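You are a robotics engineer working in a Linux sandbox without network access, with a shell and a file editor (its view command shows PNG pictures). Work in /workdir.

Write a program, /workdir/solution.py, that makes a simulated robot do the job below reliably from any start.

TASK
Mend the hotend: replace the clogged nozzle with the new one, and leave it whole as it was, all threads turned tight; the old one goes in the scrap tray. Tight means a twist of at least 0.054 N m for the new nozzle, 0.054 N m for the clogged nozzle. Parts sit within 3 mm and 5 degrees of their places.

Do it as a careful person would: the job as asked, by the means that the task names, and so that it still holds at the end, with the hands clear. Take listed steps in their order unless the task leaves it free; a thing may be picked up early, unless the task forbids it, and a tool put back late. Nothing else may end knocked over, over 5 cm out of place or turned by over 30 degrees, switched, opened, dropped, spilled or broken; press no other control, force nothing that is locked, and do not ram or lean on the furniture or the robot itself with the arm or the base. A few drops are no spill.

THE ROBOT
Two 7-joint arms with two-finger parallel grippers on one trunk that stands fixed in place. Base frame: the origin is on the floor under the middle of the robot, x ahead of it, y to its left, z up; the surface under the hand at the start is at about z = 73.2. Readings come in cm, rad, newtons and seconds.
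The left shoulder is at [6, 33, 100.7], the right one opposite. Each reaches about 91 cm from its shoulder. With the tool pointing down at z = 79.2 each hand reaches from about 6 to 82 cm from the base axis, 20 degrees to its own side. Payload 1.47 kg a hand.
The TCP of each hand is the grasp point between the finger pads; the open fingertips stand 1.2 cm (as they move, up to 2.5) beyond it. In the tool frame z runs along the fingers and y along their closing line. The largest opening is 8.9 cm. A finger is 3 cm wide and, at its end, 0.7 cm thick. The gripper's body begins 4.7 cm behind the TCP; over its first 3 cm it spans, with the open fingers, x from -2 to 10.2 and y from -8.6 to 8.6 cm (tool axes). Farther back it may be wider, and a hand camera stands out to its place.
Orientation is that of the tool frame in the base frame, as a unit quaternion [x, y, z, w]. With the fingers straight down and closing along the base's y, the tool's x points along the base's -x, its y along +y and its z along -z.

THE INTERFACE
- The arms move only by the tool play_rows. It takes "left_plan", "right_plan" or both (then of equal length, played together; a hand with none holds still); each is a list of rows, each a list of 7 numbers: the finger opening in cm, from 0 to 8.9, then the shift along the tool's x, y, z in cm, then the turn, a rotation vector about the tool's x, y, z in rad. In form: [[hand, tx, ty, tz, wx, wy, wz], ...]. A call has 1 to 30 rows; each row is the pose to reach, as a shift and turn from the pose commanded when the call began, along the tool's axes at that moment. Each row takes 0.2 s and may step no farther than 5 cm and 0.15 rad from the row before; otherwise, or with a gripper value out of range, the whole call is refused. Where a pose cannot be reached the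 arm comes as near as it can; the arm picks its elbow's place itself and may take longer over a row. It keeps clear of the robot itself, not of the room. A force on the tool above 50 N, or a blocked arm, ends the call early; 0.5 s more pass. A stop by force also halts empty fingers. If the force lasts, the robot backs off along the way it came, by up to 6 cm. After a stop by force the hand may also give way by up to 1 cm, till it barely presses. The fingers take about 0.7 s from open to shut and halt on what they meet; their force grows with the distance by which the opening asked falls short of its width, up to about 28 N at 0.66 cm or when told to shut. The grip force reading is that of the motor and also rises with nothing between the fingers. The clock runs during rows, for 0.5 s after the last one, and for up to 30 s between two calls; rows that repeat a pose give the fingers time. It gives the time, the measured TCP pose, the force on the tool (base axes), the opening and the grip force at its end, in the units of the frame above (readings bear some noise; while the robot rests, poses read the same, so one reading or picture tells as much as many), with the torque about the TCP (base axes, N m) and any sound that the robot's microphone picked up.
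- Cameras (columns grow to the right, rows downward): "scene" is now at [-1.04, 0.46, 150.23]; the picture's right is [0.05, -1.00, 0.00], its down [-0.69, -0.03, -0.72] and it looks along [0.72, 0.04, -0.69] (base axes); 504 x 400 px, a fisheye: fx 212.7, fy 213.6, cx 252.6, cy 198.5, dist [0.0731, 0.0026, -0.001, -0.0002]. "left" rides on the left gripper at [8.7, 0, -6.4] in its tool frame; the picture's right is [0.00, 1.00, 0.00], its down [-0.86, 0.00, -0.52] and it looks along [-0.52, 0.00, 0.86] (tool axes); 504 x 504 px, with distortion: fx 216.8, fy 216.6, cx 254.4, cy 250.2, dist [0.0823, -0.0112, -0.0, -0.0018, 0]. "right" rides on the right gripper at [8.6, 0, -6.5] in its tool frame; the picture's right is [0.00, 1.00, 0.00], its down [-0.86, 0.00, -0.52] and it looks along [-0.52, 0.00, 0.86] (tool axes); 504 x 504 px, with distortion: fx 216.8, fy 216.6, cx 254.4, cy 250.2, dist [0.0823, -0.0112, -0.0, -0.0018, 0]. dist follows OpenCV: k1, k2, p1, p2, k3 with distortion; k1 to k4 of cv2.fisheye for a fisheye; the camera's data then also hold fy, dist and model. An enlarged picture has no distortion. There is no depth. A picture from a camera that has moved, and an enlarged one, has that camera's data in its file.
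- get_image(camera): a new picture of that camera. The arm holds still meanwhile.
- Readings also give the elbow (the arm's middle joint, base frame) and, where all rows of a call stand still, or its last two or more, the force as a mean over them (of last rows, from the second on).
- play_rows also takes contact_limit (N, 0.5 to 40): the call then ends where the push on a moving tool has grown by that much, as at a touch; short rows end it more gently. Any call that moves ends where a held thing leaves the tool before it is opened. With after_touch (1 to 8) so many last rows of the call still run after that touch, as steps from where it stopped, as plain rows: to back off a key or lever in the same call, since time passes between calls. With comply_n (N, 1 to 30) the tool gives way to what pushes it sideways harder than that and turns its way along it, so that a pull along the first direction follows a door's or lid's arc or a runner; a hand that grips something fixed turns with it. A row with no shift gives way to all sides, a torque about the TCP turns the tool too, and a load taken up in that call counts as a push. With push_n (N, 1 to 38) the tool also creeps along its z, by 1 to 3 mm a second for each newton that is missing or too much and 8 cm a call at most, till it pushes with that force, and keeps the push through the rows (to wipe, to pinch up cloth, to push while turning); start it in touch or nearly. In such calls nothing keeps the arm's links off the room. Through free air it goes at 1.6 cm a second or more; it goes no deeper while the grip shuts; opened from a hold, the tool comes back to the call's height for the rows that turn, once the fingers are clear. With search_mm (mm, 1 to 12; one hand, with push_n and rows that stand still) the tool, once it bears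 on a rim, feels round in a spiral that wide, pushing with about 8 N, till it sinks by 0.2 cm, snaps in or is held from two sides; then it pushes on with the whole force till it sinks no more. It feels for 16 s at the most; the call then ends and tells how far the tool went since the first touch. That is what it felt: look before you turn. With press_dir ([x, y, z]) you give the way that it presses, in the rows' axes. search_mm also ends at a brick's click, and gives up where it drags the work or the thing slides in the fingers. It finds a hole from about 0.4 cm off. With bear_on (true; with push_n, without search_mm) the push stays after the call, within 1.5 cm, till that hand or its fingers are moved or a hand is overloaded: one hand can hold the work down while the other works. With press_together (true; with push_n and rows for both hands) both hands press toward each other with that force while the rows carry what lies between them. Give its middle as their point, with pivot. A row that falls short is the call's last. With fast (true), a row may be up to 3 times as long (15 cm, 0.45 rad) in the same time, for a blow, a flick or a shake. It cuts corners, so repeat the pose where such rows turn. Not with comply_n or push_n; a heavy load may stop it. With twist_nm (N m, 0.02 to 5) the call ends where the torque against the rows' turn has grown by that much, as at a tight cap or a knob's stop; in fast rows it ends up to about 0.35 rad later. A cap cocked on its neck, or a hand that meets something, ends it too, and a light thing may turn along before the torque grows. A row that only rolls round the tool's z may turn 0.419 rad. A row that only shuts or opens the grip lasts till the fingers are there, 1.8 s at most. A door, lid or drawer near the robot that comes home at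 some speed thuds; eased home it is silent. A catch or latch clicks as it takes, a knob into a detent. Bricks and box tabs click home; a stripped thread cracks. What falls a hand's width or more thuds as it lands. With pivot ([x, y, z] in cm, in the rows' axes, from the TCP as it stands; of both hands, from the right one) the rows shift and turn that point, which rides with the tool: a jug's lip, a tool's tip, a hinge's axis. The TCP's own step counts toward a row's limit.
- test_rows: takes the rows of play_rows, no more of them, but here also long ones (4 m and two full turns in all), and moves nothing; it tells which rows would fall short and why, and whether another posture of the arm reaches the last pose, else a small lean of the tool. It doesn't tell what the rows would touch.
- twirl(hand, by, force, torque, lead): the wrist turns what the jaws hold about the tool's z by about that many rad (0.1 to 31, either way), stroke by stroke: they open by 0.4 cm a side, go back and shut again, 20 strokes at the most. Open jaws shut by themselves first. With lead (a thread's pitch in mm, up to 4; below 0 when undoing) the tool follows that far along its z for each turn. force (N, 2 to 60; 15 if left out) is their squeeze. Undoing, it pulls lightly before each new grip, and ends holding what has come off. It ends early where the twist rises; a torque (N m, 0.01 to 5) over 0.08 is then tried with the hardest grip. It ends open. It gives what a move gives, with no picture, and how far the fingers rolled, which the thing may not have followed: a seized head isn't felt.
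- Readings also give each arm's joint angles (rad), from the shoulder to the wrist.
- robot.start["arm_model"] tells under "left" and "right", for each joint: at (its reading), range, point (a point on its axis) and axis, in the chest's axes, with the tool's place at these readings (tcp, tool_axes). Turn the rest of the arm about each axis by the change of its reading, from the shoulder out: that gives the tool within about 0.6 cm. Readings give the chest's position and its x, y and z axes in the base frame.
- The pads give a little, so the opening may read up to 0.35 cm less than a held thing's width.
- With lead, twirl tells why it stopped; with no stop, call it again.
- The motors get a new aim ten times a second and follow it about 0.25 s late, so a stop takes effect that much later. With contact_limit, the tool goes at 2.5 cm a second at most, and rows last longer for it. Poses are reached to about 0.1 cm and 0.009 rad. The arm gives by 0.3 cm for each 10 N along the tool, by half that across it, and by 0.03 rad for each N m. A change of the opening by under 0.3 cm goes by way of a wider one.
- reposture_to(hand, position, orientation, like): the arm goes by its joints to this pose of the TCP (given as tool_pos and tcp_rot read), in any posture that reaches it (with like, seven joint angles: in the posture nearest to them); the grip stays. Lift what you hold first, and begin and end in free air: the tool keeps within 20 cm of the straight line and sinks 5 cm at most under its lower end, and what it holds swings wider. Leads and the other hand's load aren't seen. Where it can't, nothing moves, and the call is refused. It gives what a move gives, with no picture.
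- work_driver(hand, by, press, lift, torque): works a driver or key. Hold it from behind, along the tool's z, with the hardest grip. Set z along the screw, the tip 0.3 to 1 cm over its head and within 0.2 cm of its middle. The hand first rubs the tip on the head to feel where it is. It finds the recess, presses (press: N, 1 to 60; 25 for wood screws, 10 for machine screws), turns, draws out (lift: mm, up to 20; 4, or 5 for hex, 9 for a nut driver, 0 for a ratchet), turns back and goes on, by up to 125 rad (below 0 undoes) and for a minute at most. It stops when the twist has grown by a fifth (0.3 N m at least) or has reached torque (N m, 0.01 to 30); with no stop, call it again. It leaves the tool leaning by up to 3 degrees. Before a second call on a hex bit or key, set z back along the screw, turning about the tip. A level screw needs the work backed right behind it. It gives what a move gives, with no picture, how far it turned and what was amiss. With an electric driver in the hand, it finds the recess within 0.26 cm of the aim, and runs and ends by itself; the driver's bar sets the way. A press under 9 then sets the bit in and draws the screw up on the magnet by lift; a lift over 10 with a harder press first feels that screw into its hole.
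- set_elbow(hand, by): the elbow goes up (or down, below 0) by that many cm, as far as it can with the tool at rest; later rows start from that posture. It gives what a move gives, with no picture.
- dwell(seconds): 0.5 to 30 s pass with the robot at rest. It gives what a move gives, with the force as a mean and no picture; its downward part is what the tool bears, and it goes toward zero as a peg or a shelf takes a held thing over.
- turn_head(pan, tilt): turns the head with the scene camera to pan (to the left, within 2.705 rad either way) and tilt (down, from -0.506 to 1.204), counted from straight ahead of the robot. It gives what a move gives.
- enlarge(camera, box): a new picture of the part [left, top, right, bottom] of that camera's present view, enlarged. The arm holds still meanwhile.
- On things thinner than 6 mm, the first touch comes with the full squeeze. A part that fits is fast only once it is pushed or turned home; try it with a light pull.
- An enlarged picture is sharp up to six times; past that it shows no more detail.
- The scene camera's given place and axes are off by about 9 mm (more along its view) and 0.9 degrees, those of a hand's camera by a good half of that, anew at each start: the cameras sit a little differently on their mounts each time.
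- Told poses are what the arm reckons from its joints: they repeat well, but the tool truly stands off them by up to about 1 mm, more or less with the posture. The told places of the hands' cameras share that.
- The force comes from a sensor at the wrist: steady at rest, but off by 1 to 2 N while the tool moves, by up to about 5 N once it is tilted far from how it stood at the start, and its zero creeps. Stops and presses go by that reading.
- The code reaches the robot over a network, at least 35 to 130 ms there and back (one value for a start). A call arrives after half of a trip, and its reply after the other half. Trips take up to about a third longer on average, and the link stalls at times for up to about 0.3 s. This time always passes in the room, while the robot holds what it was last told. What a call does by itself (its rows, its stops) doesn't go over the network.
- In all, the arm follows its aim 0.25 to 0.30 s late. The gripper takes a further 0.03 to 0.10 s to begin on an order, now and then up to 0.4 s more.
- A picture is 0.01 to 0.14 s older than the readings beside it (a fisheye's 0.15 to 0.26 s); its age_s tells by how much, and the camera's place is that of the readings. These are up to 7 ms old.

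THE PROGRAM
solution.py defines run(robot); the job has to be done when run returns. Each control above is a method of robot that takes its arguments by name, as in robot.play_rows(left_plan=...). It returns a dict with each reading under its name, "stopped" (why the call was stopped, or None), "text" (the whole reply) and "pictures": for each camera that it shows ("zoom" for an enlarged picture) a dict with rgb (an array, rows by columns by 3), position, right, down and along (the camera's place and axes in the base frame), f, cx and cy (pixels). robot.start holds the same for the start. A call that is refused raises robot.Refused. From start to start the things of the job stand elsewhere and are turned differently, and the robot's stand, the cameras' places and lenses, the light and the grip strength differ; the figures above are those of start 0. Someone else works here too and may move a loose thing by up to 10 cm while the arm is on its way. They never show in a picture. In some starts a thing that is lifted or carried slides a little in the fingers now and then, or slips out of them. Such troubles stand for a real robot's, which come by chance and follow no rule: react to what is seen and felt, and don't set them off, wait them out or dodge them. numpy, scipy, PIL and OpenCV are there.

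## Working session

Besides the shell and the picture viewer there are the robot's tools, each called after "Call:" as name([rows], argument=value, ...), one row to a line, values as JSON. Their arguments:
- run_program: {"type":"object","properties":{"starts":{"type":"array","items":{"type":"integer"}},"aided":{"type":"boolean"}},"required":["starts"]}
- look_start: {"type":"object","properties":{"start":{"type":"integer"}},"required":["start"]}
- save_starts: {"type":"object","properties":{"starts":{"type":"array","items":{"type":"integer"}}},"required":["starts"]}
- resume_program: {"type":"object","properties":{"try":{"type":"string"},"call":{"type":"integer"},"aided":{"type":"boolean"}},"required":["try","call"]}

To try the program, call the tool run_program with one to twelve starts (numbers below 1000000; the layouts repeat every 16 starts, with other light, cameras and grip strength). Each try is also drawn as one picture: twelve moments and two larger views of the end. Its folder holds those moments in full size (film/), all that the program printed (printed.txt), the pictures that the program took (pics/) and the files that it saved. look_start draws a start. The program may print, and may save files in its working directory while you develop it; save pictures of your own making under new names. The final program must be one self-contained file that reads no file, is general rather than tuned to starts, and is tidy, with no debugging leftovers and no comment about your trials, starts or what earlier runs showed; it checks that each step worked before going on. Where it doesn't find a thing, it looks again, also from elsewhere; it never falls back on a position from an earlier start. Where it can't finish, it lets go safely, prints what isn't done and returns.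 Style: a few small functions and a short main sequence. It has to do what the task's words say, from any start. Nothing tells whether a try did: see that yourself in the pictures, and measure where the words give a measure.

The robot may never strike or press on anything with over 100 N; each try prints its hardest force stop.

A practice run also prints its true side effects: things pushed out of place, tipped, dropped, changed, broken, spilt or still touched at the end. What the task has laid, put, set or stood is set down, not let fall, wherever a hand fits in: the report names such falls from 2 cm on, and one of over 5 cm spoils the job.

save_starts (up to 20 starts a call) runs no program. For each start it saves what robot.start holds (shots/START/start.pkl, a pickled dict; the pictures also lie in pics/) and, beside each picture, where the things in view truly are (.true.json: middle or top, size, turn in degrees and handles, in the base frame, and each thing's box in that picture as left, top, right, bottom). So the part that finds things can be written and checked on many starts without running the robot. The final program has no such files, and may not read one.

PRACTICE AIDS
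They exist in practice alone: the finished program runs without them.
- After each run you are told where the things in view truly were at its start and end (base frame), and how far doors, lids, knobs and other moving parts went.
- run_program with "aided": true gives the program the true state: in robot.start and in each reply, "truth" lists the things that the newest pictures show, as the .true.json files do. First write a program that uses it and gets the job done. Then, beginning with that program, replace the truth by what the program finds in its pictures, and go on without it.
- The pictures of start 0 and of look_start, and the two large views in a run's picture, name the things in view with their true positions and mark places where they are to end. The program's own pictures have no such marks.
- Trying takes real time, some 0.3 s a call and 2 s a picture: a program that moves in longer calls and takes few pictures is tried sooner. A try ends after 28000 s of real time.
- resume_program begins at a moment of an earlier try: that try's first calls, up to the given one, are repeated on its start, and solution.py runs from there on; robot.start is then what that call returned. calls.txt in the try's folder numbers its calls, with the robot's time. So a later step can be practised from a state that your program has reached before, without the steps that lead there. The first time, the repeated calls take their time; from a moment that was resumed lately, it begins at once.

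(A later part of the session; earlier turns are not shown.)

View /tmp/a.png

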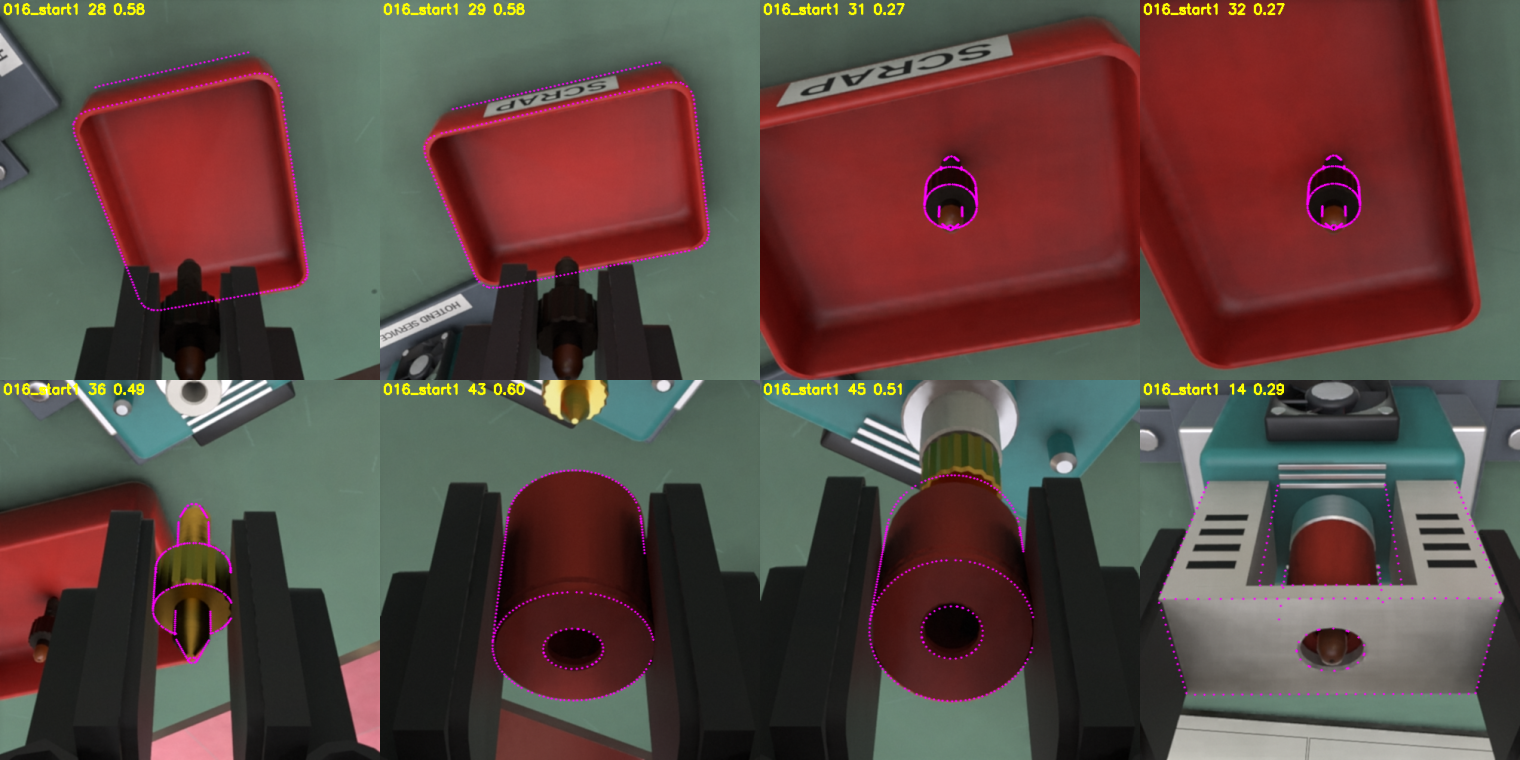

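```bash
cd /workdir; ls; ls dev; cat dev/build.sh; wc -l dev/*.py; cat dev/a_motion.py
```

```text
dev
pics
runs
shots
solution.py
start0
a_motion.py
b_shapes.py
b_view.py
build.sh
c_view.py
d_plan.py
e_bench.py
errs.pkl
f_steps.py
fp.py
lib0.py
m.py
mont.py
old_b_view.py
snapm.py
tl.py
z_dev.py
#!/bin/sh
cd /workdir; cat dev/a_motion.py dev/b_shapes.py dev/c_view.py dev/d_plan.py dev/e_bench.py dev/f_steps.py > solution.py
[ "$1" = final ] || cat dev/z_dev.py $1 >> solution.py
python3 -c "import solution" && wc -l solution.py
  170 dev/a_motion.py
  155 dev/b_shapes.py
  174 dev/b_view.py
  161 dev/c_view.py
   54 dev/d_plan.py
  167 dev/e_bench.py
  270 dev/f_steps.py
    7 dev/fp.py
   45 dev/lib0.py
   28 dev/m.py
   10 dev/mont.py
  174 dev/old_b_view.py
    7 dev/snapm.py
   53 dev/tl.py
   63 dev/z_dev.py
 1538 total
import contextlib
import functools
import itertools

import cv2
import numpy as np
from numpy.linalg import inv, norm
from scipy.spatial.transform import Rotation

X, Y, Z = np.eye(3)
OPEN, TABLE, HOVER = 8.9, 73.2, 6.0
TORQUE = 0.08
YAWS = np.radians(np.arange(-180, 180, 15))
# How far a fit may shift along and turn about x, y and z.
ON_TABLE, LEVEL, FREE = [1, 1, 0, 0, 0, 0.15], [0.3, 0.3, 0.3, 0, 0, 0.15], [0.3, 0.3, 0.3, 0.2, 0.2, 0.2]
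SLID, TIPPED = [0.3, 0.05, 0.3, 0, 0, 0], [0.3, 0.05, 0.3, 0, 0.3, 0]
CAMERA_SLACK = [0.5, 0.5, 0.5, 0.012, 0.012, 0.012]
# Ranges of log(red / green), log(blue / green) and log(green), each taken against the mat's.
COLOURS = {"mat": ((-0.1, -0.1, -1.2), (0.1, 0.1, 1)), "white": ((0.1, -0.02, -0.6), (0.45, 0.3, 9)),
           "teal": ((-2, 0.05, -2), (-0.12, 0.4, 1)), "red": ((0.8, -0.3, -3), (4, 0.4, 1)),
           "blue": ((-1, 0.45, -2), (0.2, 2, 1)), "brass": ((0.15, -4, -2), (1.1, -0.25, 2)),
           "black": ((-0.1, -0.5, -9), (1.2, 0.4, -1)), "bright": ((0.1, -0.02, 0.15), (0.45, 0.3, 9))}


class Trouble(Exception):
    """A step did not work."""


def turn(vector):
    return cv2.Rodrigues(np.asarray(vector, float))[0]


def turn_of(rot):
    return Rotation.from_matrix(rot).as_rotvec()


def unit(vector):
    return vector / norm(vector, axis=-1, keepdims=True)


def swing(a, b):
    """The least turn that takes direction a to direction b."""
    axis = np.cross(a, b)
    size = norm(axis)
    return axis / max(size, 1e-9) * np.arctan2(size, a @ b)


def pose(pos, rot=np.eye(3)):
    frame = np.eye(4)
    frame[:3, :3], frame[:3, 3] = rot, pos
    return frame


def apply(frame, points):
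    return np.asarray(points) @ frame[:3, :3].T + frame[:3, 3]


def shifted(frame, by):
    return pose(frame[:3, 3] + by, frame[:3, :3])


def apart(a, b):
    """The distance and the angle between two frames."""
    return norm(a[:3, 3] - b[:3, 3]), norm(turn_of(a[:3, :3].T @ b[:3, :3]))


def heading(frame):
    return np.arctan2(frame[1, 0], frame[0, 0])


def pointing(yaw, tilt=0.0):
    """Fingers down, the camera looking toward yaw; a tilt above 0 lowers the camera."""
    return turn(Z * yaw) @ turn(Y * (np.pi - tilt))


def fingertip(gap):
    """How far the fingertips stand beyond the TCP."""
    return np.interp(gap, [0, 1.4, 2.2, 3.2, 5, 6.6, 8.9], [2.45, 2.5, 2.5, 2.45, 2.25, 1.93, 1.2])


class Arm:
    def __init__(self, robot, side):
        self.robot, self.side = robot, side
        self.model = {k: np.array(v) for k, v in robot.start["arm_model"][side].items()}
        self.chest = pose(robot.start["chest position"], np.array(robot.start["chest axes"]).T)
        self.shoulder = apply(self.chest, self.model["point"][0])
        self.read(robot.start)
        self.opening = OPEN
        self.mount = inv(self.tool) @ camera_frame(robot.start["pictures"][side])
        self.camera_error, self.mat_colour, self.lens = np.eye(4), None, None

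    def read(self, reply):
        rot = Rotation.from_quat(reply[self.side + "_tcp_rot"]).as_matrix()
        self.tool = pose(reply[self.side + "_tool_pos"], rot)
        self.joints = np.array(reply[self.side + "_joint angles"])
        self.gap = reply[self.side + "_finger_gap"]
        return reply

    def chain(self, joints):
        """The tool's frame and each joint's point and axis."""
        frame, points, axes = self.chest, [], []
        for point, axis, by in zip(self.model["point"], self.model["axis"], joints - self.model["at"]):
            points.append(apply(frame, point))
            axes.append(frame[:3, :3] @ axis)
            rot = turn(unit(axis) * by)
            frame = frame @ pose(point - rot @ point, rot)
        return frame @ pose(self.model["tcp"], self.model["tool_axes"].T), np.array(points), np.array(axes)

    def posture(self, goal):
        """Joint angles for a tool frame, with the elbow up, or None."""
        joints = np.array([0, 0.4, 0, 1.5, 0, 1.1, 0])
        freedom = np.array([1, 1, 0.02, 1, 1, 1, 0])
        for _ in range(60):
            tool, points, axes = self.chain(joints)
            tip, along = tool[:3, 3], tool[:3, 2]
            error = np.r_[(goal[:3, 3] - tip) / 30, swing(along, goal[:3, 2])]
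            size = norm(error)
            if size < 1e-3:
                break
            slope = np.hstack([np.cross(axes, tip - points) / 30, axes - np.outer(axes @ along, along)]).T
            step = freedom * (slope.T @ np.linalg.solve(slope * freedom @ slope.T + 1e-3 * np.eye(6), error))
            joints = joints + step * min(1, 0.2 / np.abs(step).max())
        joints[6] = turn_of(goal[:3, :3] @ tool[:3, :3].T) @ axes[6]
        low, high = self.model["range"].T
        within = np.all((joints > low + 0.1) & (joints < high - 0.1)) and joints[3] > 0.35
        return joints if size < 1e-3 and within else None

    def travel(self, goal, joints):
        self.read(self.robot.reposture_to(hand=self.side, position=goal[:3, 3].tolist(), like=joints.tolist(),
                                          orientation=Rotation.from_matrix(goal[:3, :3]).as_quat().tolist()))

    def play(self, rows, **options):
        rows = [[float(self.opening), *map(float, row)] for row in rows]
        return self.read(self.robot.play_rows(**{self.side + "_plan": rows}, **options))

    def move(self, goal, step=2.0, **options):
        """Go along a straight line; tells whether something stopped the move."""
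        way = inv(self.tool) @ goal
        way = np.r_[way[:3, 3], turn_of(way[:3, :3])]
        count = int(np.clip(np.ceil(max(norm(way[:3]) / step, norm(way[3:]) / 0.12)), 1, 30))
        return bool(self.play([way * (i + 1) / count for i in range(count)], **options)["stopped"])

    def grip(self, opening):
        self.opening = opening
        self.play(np.zeros((3, 6)))

    def settle(self, goal):
        for _ in range(3):
            miss, angle = apart(self.tool, goal)
            if (miss < 0.025 and angle < 0.006) or self.move(goal, contact_limit=5):
                return

    def twirl(self, by, **options):
        """Gives how far the fingers rolled and why they stopped."""
        reply = self.read(self.robot.twirl(hand=self.side, by=by, force=30, lead=float(np.sign(by)), **options))
        return abs(reply["fingers rolled"]), reply["stopped"] or ""

    def look(self, target=None, width=None):
        """The camera's whole picture, or an enlarged one of so many cm round the target."""
        if target is None:
            picture = self.robot.get_image(camera=self.side)["pictures"][self.side]
            if self.lens is None:
                red, green, blue = picture["rgb"].astype(float).transpose(2, 0, 1)
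                self.mat_colour = np.median(picture["rgb"][(green > 1.05 * red) & (green > blue) & (green > 50)], axis=0)
                self.lens = View(picture, self)
            return View(picture, self)
        target = apply(self.lens.told @ inv(self.tool @ self.mount), target)
        side = int(np.clip(width * self.lens.scale(target), 84, 400))
        left, top = np.clip(self.lens.project(target) - side / 2, 0, len(self.lens.rgb) - side).astype(int).tolist()
        return View(self.robot.enlarge(camera=self.side, box=[left, top, left + side, top + side])["pictures"]["zoom"], self)
```

```bash
cd /workdir; cat dev/b_shapes.py dev/c_view.py
```

```text
# Shapes of the things, each in its own frame with z up from the middle of its foot.

def grid(low, high, step):
    axes = [np.linspace(a, b, int(np.ceil((b - a) / step)) + 1) for a, b in zip(low, high)]
    return np.stack(np.meshgrid(*axes, indexing="ij"), axis=-1).reshape(-1, 3)


def ring(radius, z):
    angles = np.linspace(0, 2 * np.pi, 36, endpoint=False)
    return np.c_[radius * np.cos(angles), radius * np.sin(angles), np.full(36, z)]


def loop(points):
    return list(zip(points, np.roll(points, 1, axis=0)))


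def prism(outline, half_width, across=1):
    """The edges of a prism that has this outline and reaches along the axis across."""
    front, back = (np.insert(np.array(outline, float), across, w, axis=1) for w in (-half_width, half_width))
    return loop(front) + loop(back) + list(zip(front, back))


class Box:
    """With lean, its sides in y lean inward by that much for each cm of height."""

    def __init__(self, low, high, lean=0.0):
        self.middle, self.half, self.lean = np.add(high, low) / 2, np.abs(np.subtract(high, low)) / 2, lean
        self.corners = self.middle + self.half * list(itertools.product((-1, 1), repeat=3))

    def distance(self, points):
        beyond = np.abs(points - self.middle) - self.half
        beyond[..., 1] += self.lean * points[..., 2]
        return norm(np.maximum(beyond, 0), axis=-1) + np.minimum(beyond.max(-1), 0)

    def lines(self, eye):
        return []


class Round:
    def __init__(self, bottom, top, radius, top_radius=None):
        self.heights, self.radii = np.array([bottom, top]), np.array([radius, top_radius or radius])
        self.corners = np.vstack([ring(r, z) for r, z in zip(self.radii, self.heights)])

    def distance(self, points):
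        z = points[..., 2]
        aside = np.hypot(points[..., 0], points[..., 1]) - np.interp(z, self.heights, self.radii)
        return np.maximum(aside, np.maximum(self.heights[0] - z, z - self.heights[1]))

    def lines(self, eye):
        radius = self.radii[0] + np.diff(self.radii)[0] / np.diff(self.heights)[0] * (eye[2] - self.heights[0])
        spread = np.arccos(np.clip(radius / np.hypot(*eye[:2]), -1, 1))
        return [[(r * np.cos(a), r * np.sin(a), z) for r, z in zip(self.radii, self.heights)]
                for a in np.arctan2(eye[1], eye[0]) + np.array([-spread, spread])]


class Shape:
    """Solid parts, the lines that show on them, and swatches: (colour, points, weight).

    A weight below 0 says that the colour is not to be seen at those points.
    """

    def __init__(self, name, parts, lines=(), colour=None, swatches=(), width=None, hold=None):
        self.name, self.parts, self.lines, self.width, self.hold = name, parts, list(lines), width, hold
        self.open = width and min(width + 1.8, OPEN)
        self.round = isinstance(parts[0], Round)
        self.corners = np.vstack([part.corners for part in parts])
        self.bounds = Box(self.corners.min(0), self.corners.max(0))
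        self.middle, self.size = self.bounds.middle, 2 * self.bounds.half.max()
        self.swatches = list(swatches)
        if colour:
            dice, reach = np.random.default_rng(0), self.size * 0.15
            inside = np.vstack([(dice.dirichlet(np.full(len(p.corners), 1 / len(p.corners)), 50 // len(parts)) @ p.corners)
                                for p in parts])
            around = dice.uniform(-1, 1, (2000, 3)) * (self.bounds.half + 2 * reach) + self.middle
            around = around[abs(self.distance(around) / reach - 1) < 0.6][:40]
            self.swatches = [(colour, inside, 1), (colour, around, -0.6), ("mat", around, 0.6)]

    def distance(self, points):
        away = self.bounds.distance(points)
        near = away < 3
        away[near] = np.min([part.distance(points[near]) for part in self.parts], axis=0)
        return away

    def edges(self, eye):
        """Evenly spaced points on the edges, with the edges' directions."""
        lines = np.array([line for part in self.parts for line in part.lines(eye)] + self.lines, float)
        spans = lines[:, 1] - lines[:, 0]
        lengths = norm(spans, axis=1)
        ends = np.cumsum(lengths)
        places = (np.arange(400) + 0.5) / 400 * ends[-1]
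        index = np.searchsorted(ends, places)
        return lines[index, 1] - unit(spans[index]) * (ends[index] - places)[:, None], unit(spans[index])


def rims(*circles):
    return [line for radius, z in circles for line in loop(ring(radius, z))]


def nozzle(name, colour):
    parts = [Round(0, 0.35, 0.17, 0.3), Round(0.35, 1.6, 0.3), Round(1.6, 2.53, 0.69), Round(2.53, 3.02, 0.3),
             Round(3.02, 3.5, 0.3, 0.07)]
    return Shape(name, parts, rims((0.17, 0), (0.69, 1.6), (0.69, 2.53), (0.07, 3.5)), colour, width=1.4, hold=(2.07, 0.35))


def tray_outline(z):
    return np.array([(x * (5.1 + 0.9 * np.cos(a)), y * (3.6 + 0.9 * np.sin(a)), z)
                     for x, y in ((1, 1), (-1, 1), (-1, -1), (1, -1)) for a in np.linspace(0, np.pi / 2, 4)[::x * y]])


NEW, OLD = nozzle("new nozzle", "brass"), nozzle("clogged nozzle", "black")
COVER = Shape("heater cover", [Round(0, 2.5, 1.1)], rims((1.1, 0), (0.8, 0), (1.1, 2.5), (0.41, 2.5)), "red",
              width=2.2, hold=(1.6, 0.7))
DUCT = Shape("fan duct", [Box((-3.3, -1.6, 0), (-1.42, 1.6, 3.9)), Box((1.42, -1.6, 0), (3.3, 1.6, 3.9)),
                          Box((-3.3, -1.6, 3.57), (3.3, 1.6, 3.9))],
             rims((0.72, 3.9)) + prism([(-3.3, 0), (-1.42, 0), (-1.42, 3.57), (1.42, 3.57), (1.42, 0), (3.3, 0),
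                                        (3.3, 3.9), (-3.3, 3.9)], 1.6), "white", width=6.6, hold=(2.8, 0.95))
HOTEND = Shape("hotend", [Box((-6, -5, 0), (6, 5, 0.5)), Box((-8.6, -1.2, 0), (8.6, 1.2, 0.6)),
                          Box((-5.2, -1.8, 0), (5.2, 1.8, 3.6)), Box((-3.6, -2.3, 0), (3.6, 2.3, 5.6)),
                          Box((-1.9, -3.1, 0), (1.9, 3.1, 5)), Box((-2.7, -0.2, 0), (2.7, 0.2, 6.4)),
                          Round(5.6, 6.55, 1.1), Round(6.55, 7.75, 0.75)],
               swatches=[("teal", grid((-3.3, -2.1, 3.5), (3.3, 2.1, 5.5), 1.5), 1), ("mat", ring(11, 0), 1),
                         ("bright", grid((-3, -1.3, 9.5), (3, 1.3, 9.5), 1), 1),
                         ("mat", grid((-5.5, -4.5, 0.5), (5.5, 4.5, 0.5), 2), -1)])
BLOCK = Shape("nozzle holder", [Box((-5, -1.8, 0), (5, 1.8, 2))], prism([(-5, 0), (5, 0), (5, 2), (-5, 2)], 1.8), "blue")
TRAY = Shape("scrap tray", [Box((-6, -4.5, 0), (6, 4.5, 0.4))] + [
    wall for s in (-1, 1) for wall in (Box((5.6 * s, -4.5, 0), (6 * s, 4.5, 2.8)), Box((-6, 4.1 * s, 0), (6, 4.5 * s, 2.8)))],
    loop(tray_outline(2.8)) + loop(tray_outline(0)),
    swatches=[("red", grid((-5.4, -3.9, 2.5), (5.4, 3.9, 2.5), 1.5), 1), ("red", tray_outline(2.5) * [1.15, 1.2, 1], -1)])
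LEAFLET = Shape("leaflet", [Box((-21, -15, 0), (21, 15, 26.5), lean=0.566)],
                loop(np.array([(-21, -15, 0), (21, -15, 0), (21, 0, 26.5), (-21, 0, 26.5)])),
                swatches=[("white", np.array([(x, 0.566 * z - 15, z) for x, _, z in grid((-20, 0, 1), (20, 0, 25), 6)]), 1),
                          ("white", grid((-20, -14.3, 1.2), (20, -14.3, 1.2), 2), 1),
                          ("mat", grid((-21, -16.5, 0), (21, -16.5, 0), 2), 1),
                          ("white", np.array([(s * x, -14.7, 0) for s in (-1, 1) for x in (22, 23, 24, 26)]), -1)])
IDLE_HAND = Shape("other hand", [Box((-8, -10, -35), (11, 10, 3))])
# The height of each part's seat over the table; the new nozzle's is where it rests before it is turned.
SEAT_HEIGHTS = {DUCT: 5.6, COVER: 6.55, OLD: 6.2, NEW: 6.5}
# The push that seats a part, and the rims that it has to pass: (height over its seat, play).
FITS = {DUCT: (14, [(0.6, 0.08)]), COVER: (5, [(2.2, 0.1), (1.1, 0.05)]), NEW: (3, [(1.2, 0.12)])}


@functools.lru_cache(maxsize=None)
def hand(gap):
    """The hand in the tool's frame, and points on it with the room that each is to have."""
    g, tip = gap / 2, fingertip(gap)
    parts = [Box((-2.8, -4.8, -16), (2.8, 4.8, -4.7)), Box((-5.5, -1.6, -13), (-2, 1.6, -7.5)),
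             Box((7.4, -1.3, -9), (10.2, 1.3, -4.5)), Box((3, -0.5, -12), (7.4, 0.5, -8)), Box((-5, -5, -28), (5, 5, -15))]
    for s in (-1, 1):
        parts += [Box((-1.5, g * s, tip - 3.3), (1.5, (g + 0.75) * s, tip)),
                  Box((-1.5, g * s, tip - 6), (1.5, (g + 2.2) * s, tip - 3.3)),
                  Box((-1.5, g * s, -8), (1.5, min(g + 5.2, 8.6) * s, tip - 6))]
    points = np.vstack([grid(p.corners[0], p.corners[-1], max(0.5, p.half.max() / 2.5)) for p in parts])
    return Shape("hand", parts[5:]), points, 0.08 + 0.08 * (tip - points[:, 2])


# Seeing.

def camera_frame(picture):
    axes = np.array([picture[k] for k in ("right", "down", "along")]).T
    return pose(picture["position"], Rotation.from_matrix(axes).as_matrix())


class View:
    """A picture of an arm's camera. It shares that camera's error: its true frame in the told one."""

    def __init__(self, picture, arm):
        self.rgb = cv2.GaussianBlur(picture["rgb"].astype(np.float32), (0, 0), 0.8)
        tones = np.log((self.rgb + 4) / (arm.mat_colour + 4), dtype=np.float32)
        self.tones = np.dstack([tones[..., 0] - tones[..., 1], tones[..., 2] - tones[..., 1], tones[..., 1]])
        self.told, self.error = camera_frame(picture), arm.camera_error
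        self.tool = self.told @ inv(arm.mount)
        self.fingers = (hand(round(arm.gap, 1))[0], self.tool)
        self.focal = np.array([picture["f"], picture.get("fy", picture["f"])])
        self.centre = np.array([picture["cx"], picture["cy"]])
        self.dist = picture.get("dist", np.zeros(2))

    def eye(self):
        return (self.told @ self.error)[:3, 3]

    def scale(self, point):
        """Pixels for each cm."""
        return self.focal[0] / norm(point - self.eye())

    def project(self, points, error=None):
        frame = self.told @ (self.error if error is None else error)
        local = (np.asarray(points) - frame[:3, 3]) @ frame[:3, :3]
        flat = local[..., :2] / np.maximum(local[..., 2:], 0.1)
        r2 = np.minimum((flat ** 2).sum(-1, keepdims=True), 3)
        return flat * (1 + r2 * (self.dist[0] + r2 * self.dist[1])) * self.focal + self.centre

    def mask(self, colour):
        return cv2.inRange(self.tones, *COLOURS[colour]).astype(np.float32) / 255

    def shows(self, colour, points, blur=1.0):
        """How far the picture has this colour at these points, from 0 to 1."""
        return sample(cv2.GaussianBlur(self.mask(colour), (0, 0), blur), self.project(points))


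def sample(image, pixels):
    pixels = np.clip(pixels, -9, 9999).astype(np.float32)
    flat = np.resize(pixels, (-(-pixels.size // 2000), 1000, 2))
    values = cv2.remap(image, flat, None, cv2.INTER_LINEAR).reshape(-1, *image.shape[2:])
    return values[:pixels.size // 2].reshape(pixels.shape[:-1] + image.shape[2:])


def distance(things, points):
    return np.min([shape.distance(apply(inv(frame), points)) for shape, frame in things], axis=0)


def in_sight(points, eye, things):
    rays = points + unit(eye - points) * np.geomspace(0.04, 9, 28)[:, None, None]
    return distance(things, rays).min(0) > -0.012


def spot(shape, views, places, rots, floor=-np.inf):
    """By colour, the best frame for each turn, with its middle at one of the places: (merit, frame), best first."""
    colour, blur = shape.swatches[0][0], shape.bounds.half.min() / 2
    merit = np.min([v.shows(colour, places, np.clip(blur * v.scale(places.mean(0)), 1, 12)) for v in views], axis=0)
    places = places[np.argsort(-merit)[:np.clip(np.sum(merit > 0.25 * merit.max()), 1, 2500)]]
    merit = 1.0 * (places[:, 2:] + ((shape.corners - shape.middle) @ rots[:, 2].T).min(0) > floor)
    for view, (colour, points, weight) in itertools.product(views, shape.swatches):
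        share = view.shows(colour, places[:, None, None] + (points - shape.middle) @ rots.transpose(0, 2, 1)).mean(-1)
        merit *= (1 - max(weight, 0) + weight * share) ** (1 / len(views))
    found = [(m.max(), pose(places[m.argmax()] - rot @ shape.middle, rot)) for m, rot in zip(merit.T, rots)]
    return sorted(found, key=lambda item: -item[0])


def overlap(shape, frame, view):
    """How well the shape's outline matches the patch of its colour, from 0 to 1."""
    mask = view.mask(shape.swatches[0][0])
    drawn = np.zeros_like(mask)
    for part in shape.parts:
        cv2.fillConvexPoly(drawn, cv2.convexHull(np.rint(view.project(apply(frame, part.corners))).astype(np.int32)), 1)
    near = cv2.blur(drawn, (int(0.6 * shape.size * view.scale(frame[:3, 3])) + 1,) * 2) > 1e-4
    return (drawn * mask).sum() / (np.maximum(drawn, mask * near).sum() + 1)


def hunt(view, pixels, normals, reach):
    """The shift in the picture that lays these edge points best on edges of their direction."""
    steps = np.arange(-reach, reach + 1, 3)
    shifts = np.stack(np.meshgrid(steps, steps), axis=-1).reshape(-1, 1, 2)
    spots, across = pixels[::2] + shifts, 2.5 * normals[::2]
    contrast = norm(sample(view.rgb, spots + across) - sample(view.rgb, spots - across), axis=2)
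    merit = np.sqrt(np.minimum(contrast, 60)).mean(1).reshape(len(steps), -1)
    return shifts[cv2.GaussianBlur(merit, (0, 0), 0.8).argmax(), 0]


def match_edges(shape, frame, view, others, reach, roam=0):
    """For each edge point in sight: the point, its normal in the picture, the edge found and its weight."""
    points, ways = shape.edges(apply(inv(frame), view.eye()))
    pixels = view.project(apply(frame, points))
    keep = in_sight(apply(frame, points), view.eye(), [(shape, frame), view.fingers, *others])
    keep &= np.all((pixels > reach + 4) & (pixels < np.array(view.rgb.shape[1::-1]) - reach - 4), axis=1)
    keep[0] |= not keep.any()
    points, ways, pixels = points[keep], ways[keep], pixels[keep]
    along = unit(view.project(apply(frame, points + 0.01 * ways)) - pixels + 1e-9)
    normals = along[:, ::-1] * [1, -1]
    if roam:
        pixels = pixels + hunt(view, pixels, normals, roam)
    offsets = np.arange(-reach - 2, reach + 3)
    spots = pixels[:, None] + normals[:, None] * offsets[:, None]
    colours = np.mean([sample(view.rgb, spots + along[:, None] * k) for k in (-1.5, 0, 1.5)], axis=0)
    slope = norm(colours[:, 2:] - colours[:, :-2], axis=2)
    left, mid, right = slope[:, :-2], slope[:, 1:-1], slope[:, 2:]
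    merit = np.sqrt(mid) * ((mid >= left) & (mid > right)) * np.exp(-0.7 * (offsets[2:-2] / reach) ** 2)
    pick = np.arange(len(points)), merit.argmax(1)
    fine = 0.5 * (right - left)[pick] / np.maximum((2 * mid - left - right)[pick], 1e-6)
    found = pixels + normals * (pick[1] - reach + np.clip(fine, -0.5, 0.5))[:, None]
    weight = np.clip((mid[pick] - 5) / 15, 0, 1) * (merit[pick] > 0) / max(len(points), 60)
    return points, normals, found, weight


def fit(shape, frame, views, slack, others=(), roam=0, axes=np.eye(3), calibrate=False):
    """Lay a shape's edges on the pictures'. Gives the least share of edges found in a view, and its frame.

    slack: how far it may be off, as shifts along and turns about the axes. others: things that may hide it.
    roam: how many pixels it may be off. With calibrate, the camera's error is fitted too and kept.
    """
    slack = np.r_[slack, CAMERA_SLACK if calibrate else []]
    centre, error = pose(apply(frame, shape.middle), axes), views[0].error.copy()

    def frames(change):
        change = change * slack
        moved = centre @ pose(change[:3], turn(change[3:6])) @ inv(centre) @ frame
        return moved, error @ pose(change[6:9], turn(change[9:])) if calibrate else None

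    def misses(change):
        moved, camera = frames(change)
        return [((view.project(apply(moved, points), camera) - found) * normals).sum(1)
                for view, (points, normals, found, _) in zip(views, matches)]

    change = np.zeros(len(slack))
    widest = max(3, 0.3 * views[0].scale(frame[:3, 3]))
    for reach, roam in zip(np.minimum((12, 10, 7, 5, 3, 3), int(widest)), (roam, roam // 3, 0, 0, 0, 0)):
        matches = [match_edges(shape, frames(change)[0], view, others, reach, roam) for view in views]
        trust = 40 * np.concatenate([m[3] for m in matches])
        for lenience in (max(roam, 1), 1, 1):
            miss = np.concatenate(misses(change))
            slope = np.array([np.concatenate(misses(change + d)) - miss for d in 1e-3 * np.eye(len(slack))]) * 1e3
            weight = trust / (1 + (miss / (0.4 * reach * lenience)) ** 2) ** 2
            change -= np.linalg.solve(slope * weight @ slope.T + np.eye(len(slack)), slope @ (weight * miss) + change)
        if calibrate:
            views[0].error[:] = frames(change)[1]
    return min(m[3] @ (np.abs(miss) < 2) for m, miss in zip(matches, misses(change))), frames(change)[0]


def best_fit(shape, starts, views, slacks, **options):
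    """The best of the fits from several frames. Earlier frames and slacks have the benefit of the doubt."""
    fits = []
    for (i, start), (j, slack) in itertools.product(enumerate(starts), enumerate(slacks)):
        share, frame = fit(shape, start, views, slack, **options)
        merit = share * np.mean([overlap(shape, frame, view) for view in views])
        fits.append((merit * 0.9 ** (min(i, 1) + j), merit, frame))
    return max(fits, key=lambda item: item[0])[1:]
```

```bash
cd /workdir; cat dev/d_plan.py dev/e_bench.py
```

```text
# Ways to look at, grasp and place things: lists of (cost, tool frame).

def rests(shape):
    """The turns in which a thing may rest."""
    spins = np.array([turn(Z * yaw) for yaw in YAWS])
    if shape.hold is None:
        return np.array([turn(Z * yaw) for yaw in np.radians(np.arange(0, 360 if shape is LEAFLET else 180, 6))])
    if shape.round:
        return np.array([np.eye(3), *(spins @ turn(X * np.pi / 2)), *[turn(X * np.pi)] * (shape is COVER)])
    return np.vstack([spins[:12], spins @ turn(X * np.pi / 2), spins[:12] @ turn(X * np.pi)])


def viewpoints(target, reach, mount):
    ways = itertools.product(YAWS[::2], (0, -0.3, 0.3, -0.6), (1, 1.3, 1.7))
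    return [(abs(tilt) + far, pose(target - pointing(yaw, tilt) @ apply(mount, Z * reach * far), pointing(yaw, tilt)))
            for yaw, tilt, far in ways]


def grasps(shape, frame):
    """Each with a level closing line, and as nearly from above the thing's top as may be."""
    axis, (height, depth) = frame[:3, 2], shape.hold
    across = np.cross(axis, Z) if shape.round else frame[:3, 0]
    yaws = np.arctan2(across[1], across[0]) + np.array([-0.5, 0.5]) * np.pi
    options = []
    for yaw, tilt, aside in itertools.product(YAWS if shape.round and abs(axis[2]) > 0.97 else yaws,
                                              np.radians([0, -10, 10, -20, 20, -30, 30, -45, -60]),
                                              (0, -0.4, 0.4, -0.8, 0.8, -1.1, 1.1)):
        rot = pointing(yaw, tilt)
        tool = pose(apply(frame, Z * height) - rot @ (aside, 0, fingertip(shape.width) - depth), rot)
        options.append((2 * tilt ** 2 + 2 * np.arccos(np.clip(-rot[:, 2] @ axis, -1, 1)) ** 2 + abs(aside), tool))
    return options


def squared(shape, held):
    """A thing's frame in the tool's, once the pads have squared and centred it."""
    axis, point = held[:3, 2 if shape.round else 0], Z * shape.hold[0]
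    rot = turn(swing(axis, unit(axis * ((1, 0, 1) if shape.round else Y)))) @ held[:3, :3]
    return pose(apply(held, point) * (1, 0, 1) - rot @ point, rot)


def placings(shape, held, places, spins, leans):
    """Each of the three lists holds (cost, value). Spin is the thing's heading, lean its angle from upright."""
    upright = np.arctan2(-held[0, 2], -held[2, 2])
    own = heading(pointing(0, upright) @ held[:3, :3])
    options = []
    for (spin_cost, spin), (lean_cost, lean) in itertools.product(spins, leans):
        rot = pointing(spin - own, upright + lean)
        frame = pose(np.zeros(3), rot) @ held
        foot = np.r_[apply(frame, shape.middle)[:2], apply(frame, shape.corners)[:, 2].min()]
        if rot[2, 2] < -0.15:
            options += [(cost + spin_cost + lean_cost, pose(place - foot, rot)) for cost, place in places]
    return options


class Bench:
    """What is known of the bench, and the working arm's moves over it."""

    def __init__(self, robot):
        self.arm, self.idle = Arm(robot, "left"), Arm(robot, "right")
        self.table, self.things, self.seats = TABLE, {}, {}
        self.load, self.held, self.depth_error = None, None, 0.0
        self.mat = self.space = None

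    # Moving among the things.

    def others(self, *spared):
        return [item for item in self.things.items() if item[0] not in spared]

    def room(self, tool, gap, spared=None, floor=0.0):
        """The room that the hand has to spare; below 0 it may touch. With a floor, its load counts too."""
        _, points, needed = hand(round(gap, 1))
        if floor and self.load:
            points = np.vstack([points, apply(self.held, self.load.corners[::3])])
            needed = np.r_[needed, np.zeros(len(points) - len(needed))]
        points = apply(tool, points)
        over_table = (points[:, 2] - needed).min() - self.table - floor
        return over_table if over_table < 0 else (distance(self.others(spared), points) - needed).min()

    def choose(self, options, gaps=(), spared=None, test=None):
        """The cheapest tool frame within reach, or None. With gaps it lies among the things, else in free air."""
        best, least = None, np.inf
        options = [(cost + 0.04 * apart(tool, self.arm.tool)[1], tool) for cost, tool in options]
        for cost, tool in sorted(options, key=lambda option: option[0]):
            if cost > least:
                break
            room = min((self.room(tool, gap, spared) for gap in gaps), default=9)
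            free = shifted(tool, Z * HOVER * bool(gaps))
            if room < 0 or self.room(free, max(gaps, default=self.arm.gap), spared, floor=4) < 0.8:
                continue
            cost += 0.5 * max(0.8 - room, 0)
            if cost < least and all(self.arm.posture(f) is not None for f in (tool, free)) and (not test or test(tool)):
                best, least = tool, cost
        return best

    def clear(self, start, end):
        """Whether the hand and the forearm have room all the way between two postures."""
        for joints in np.linspace(start, end, int(np.abs(end - start).max() / 0.08) + 3)[1:-1]:
            tool, points, _ = self.arm.chain(joints)
            forearm = np.linspace(points[3], points[4], 6)
            if self.room(tool, self.arm.gap, floor=3) < 0.3 or distance(self.others(), forearm).min() < 7:
                return False
        return True

    def go(self, goal):
        """Travel through free air, by way of higher places if need be."""
        if goal is None:
            raise Trouble("there is no room for the hand within its reach")
        arm = self.arm
        stops = [shifted(frame, (Z + 0.4 * unit((arm.shoulder - frame[:3, 3]) * (1, 1, 0))) * rise)
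                 for rise in (5, 12, 22) for frame in (arm.tool, goal)]
        *stops, end = [stop for stop in ((frame, arm.posture(frame)) for frame in stops + [goal]) if stop[1] is not None]
        for route in (r + (end,) for count in range(3) for r in itertools.permutations(stops, count)):
            postures = [arm.joints] + [joints for _, joints in route]
            if all(map(self.clear, postures, postures[1:])):
                for stop in route:
                    arm.travel(*stop)
                    self.check_load()
                return
        raise Trouble("there is no free way for the arm")

    def move(self, goal, **options):
        stopped = self.arm.move(goal, **options)
        self.check_load()
        return stopped

    def check_load(self):
        if self.load and self.arm.gap < self.load.width - 0.45:
            lost, self.load = self.load, None
            raise Trouble(f"the {lost.name} slipped out of the fingers")

    def rise(self):
        """Go straight up till the hand and its load are in free air."""
        for by in np.arange(0, 13.0):
            goal = shifted(self.arm.tool, Z * by)
            if self.room(goal, self.arm.gap, floor=4) > 1.2:
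                break
        if by:
            self.move(goal, step=0.8)

    # Finding things.

    def sight(self, shape, views):
        """Where on the mat the thing most seems to be in any of these views: (merit, frame)."""
        margin, step = (18, 1.5) if shape is LEAFLET else (0, min(0.6, shape.size / 10))
        places = grid(self.mat.min(0) - (margin, margin, 0), self.mat.max(0) + (margin, margin, 0), step)
        places[:, 2] = self.table + shape.middle[2]
        return max((spot(shape, [view], places, rests(shape))[0] for view in views), key=lambda found: found[0])

    def map_mat(self, views):
        """Note the points of the mat, and the free space round each."""
        places = grid((10, -70, self.table), (110, 70, self.table), 1)
        seen = np.max([view.shows("mat", places) for view in views], axis=0).reshape(101, 141) > 0.7
        labels = cv2.connectedComponents(seen.astype(np.uint8), connectivity=4)[1]
        if not labels.any():
            raise Trouble("the mat is not in sight")
        mat = labels == np.bincount(labels[labels > 0]).argmax()
        self.mat, self.space = places[mat.ravel()], cv2.distanceTransform(mat.astype(np.uint8), cv2.DIST_L2, 5)[mat]

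    def look_at(self, target, reach, width=None, unlike=()):
        """A view of the target from a side that is not that of the given views."""
        def suits(tool):
            eye = apply(tool, self.arm.mount[:3, 3])
            return (all(unit(eye - target) @ unit(view.eye() - target) < 0.8 for view in unlike)
                    and distance(fixed, target + unit(eye - target) * np.arange(3, 16.0)[:, None]).min() > 0.8)

        fixed = self.others(DUCT, COVER, OLD, NEW, TRAY)
        self.go(self.choose(viewpoints(target, reach, self.arm.mount), test=suits))
        return self.arm.look(target, width) if width else self.arm.look()

    def guesses(self, shape):
        """Where a thing may be: where it was last, then what wider views from several sides suggest."""
        if shape in self.things:
            yield self.things[shape]
        self.things.pop(shape, None)
        middle, views = self.things[HOTEND][:3, 3], []
        for _ in range(3):
            views.append(self.look_at(middle, 38, unlike=views))
            merit, frame = self.sight(shape, [views[-1], self.idle.look(middle, 70)])
            if merit > 0.04:
                yield frame

    def locate(self, shape):
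        """Find a loose thing's frame in two close views."""
        if not self.load and self.arm.opening < OPEN:
            self.arm.grip(OPEN)
        for guess in self.guesses(shape):
            middle, views = apply(guess, shape.middle), []
            for _ in range(2):
                views.append(self.look_at(middle, 14 + shape.size, shape.size + 7, views))
            places = grid((*middle[:2] - 4, self.table), (*middle[:2] + 4, self.table + 11), shape.size / 14)
            starts = [guess] + [frame for _, frame in spot(shape, views, places, rests(shape), self.table - 0.4)[:4]]
            slacks = (LEVEL, FREE) if shape.hold else [LEVEL]
            merit, frame = best_fit(shape, starts, views, slacks, others=self.others(shape), roam=15)
            if merit > 0.12:
                self.things[shape] = frame
                return frame
        raise Trouble(f"the {shape.name} is not to be found")

    def still_there(self, shape):
        frame = self.things[shape]
        view = self.arm.look(apply(frame, shape.middle), shape.size + 5)
        merit, now = best_fit(shape, [frame], [view], [ON_TABLE], others=self.others(shape), roam=9)
        return merit > 0.08 and apart(frame, now)[0] < 0.2 + shape.size / 25

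    def look_in_hand(self, first=False):
        """See how the load lies in the fingers. One view judges depth badly, so only clear changes of it count."""
        shape, grip = self.load, Z * self.load.hold[0]
        view = self.arm.look(apply(self.arm.tool @ self.held, shape.middle), shape.size + 3.5)
        places = apply(view.tool, grid((-2.5, 0, 0), (2.5, 0, 5), 0.2))
        rots = np.array([view.tool[:3, :3] @ turn(Y * a) @ self.held[:3, :3] for a in np.arange(-1.2, 1.3, 0.2)])
        starts = [view.tool @ self.held] + [frame for _, frame in spot(shape, [view], places, rots)[:2]]
        merit, frame = best_fit(shape, starts, [view], (SLID, TIPPED), axes=view.tool[:3, :3], roam=9)
        if merit > 0.12:
            seen = inv(view.tool) @ frame
            ray = unit(apply(seen, grip) - self.arm.mount[:3, 3])
            depth_error = (apply(self.held, grip) - apply(seen, grip)) @ ray
            if first or abs(depth_error - self.depth_error) < 0.15:
                self.depth_error = depth_error
            self.held = shifted(seen, ray * self.depth_error)
```

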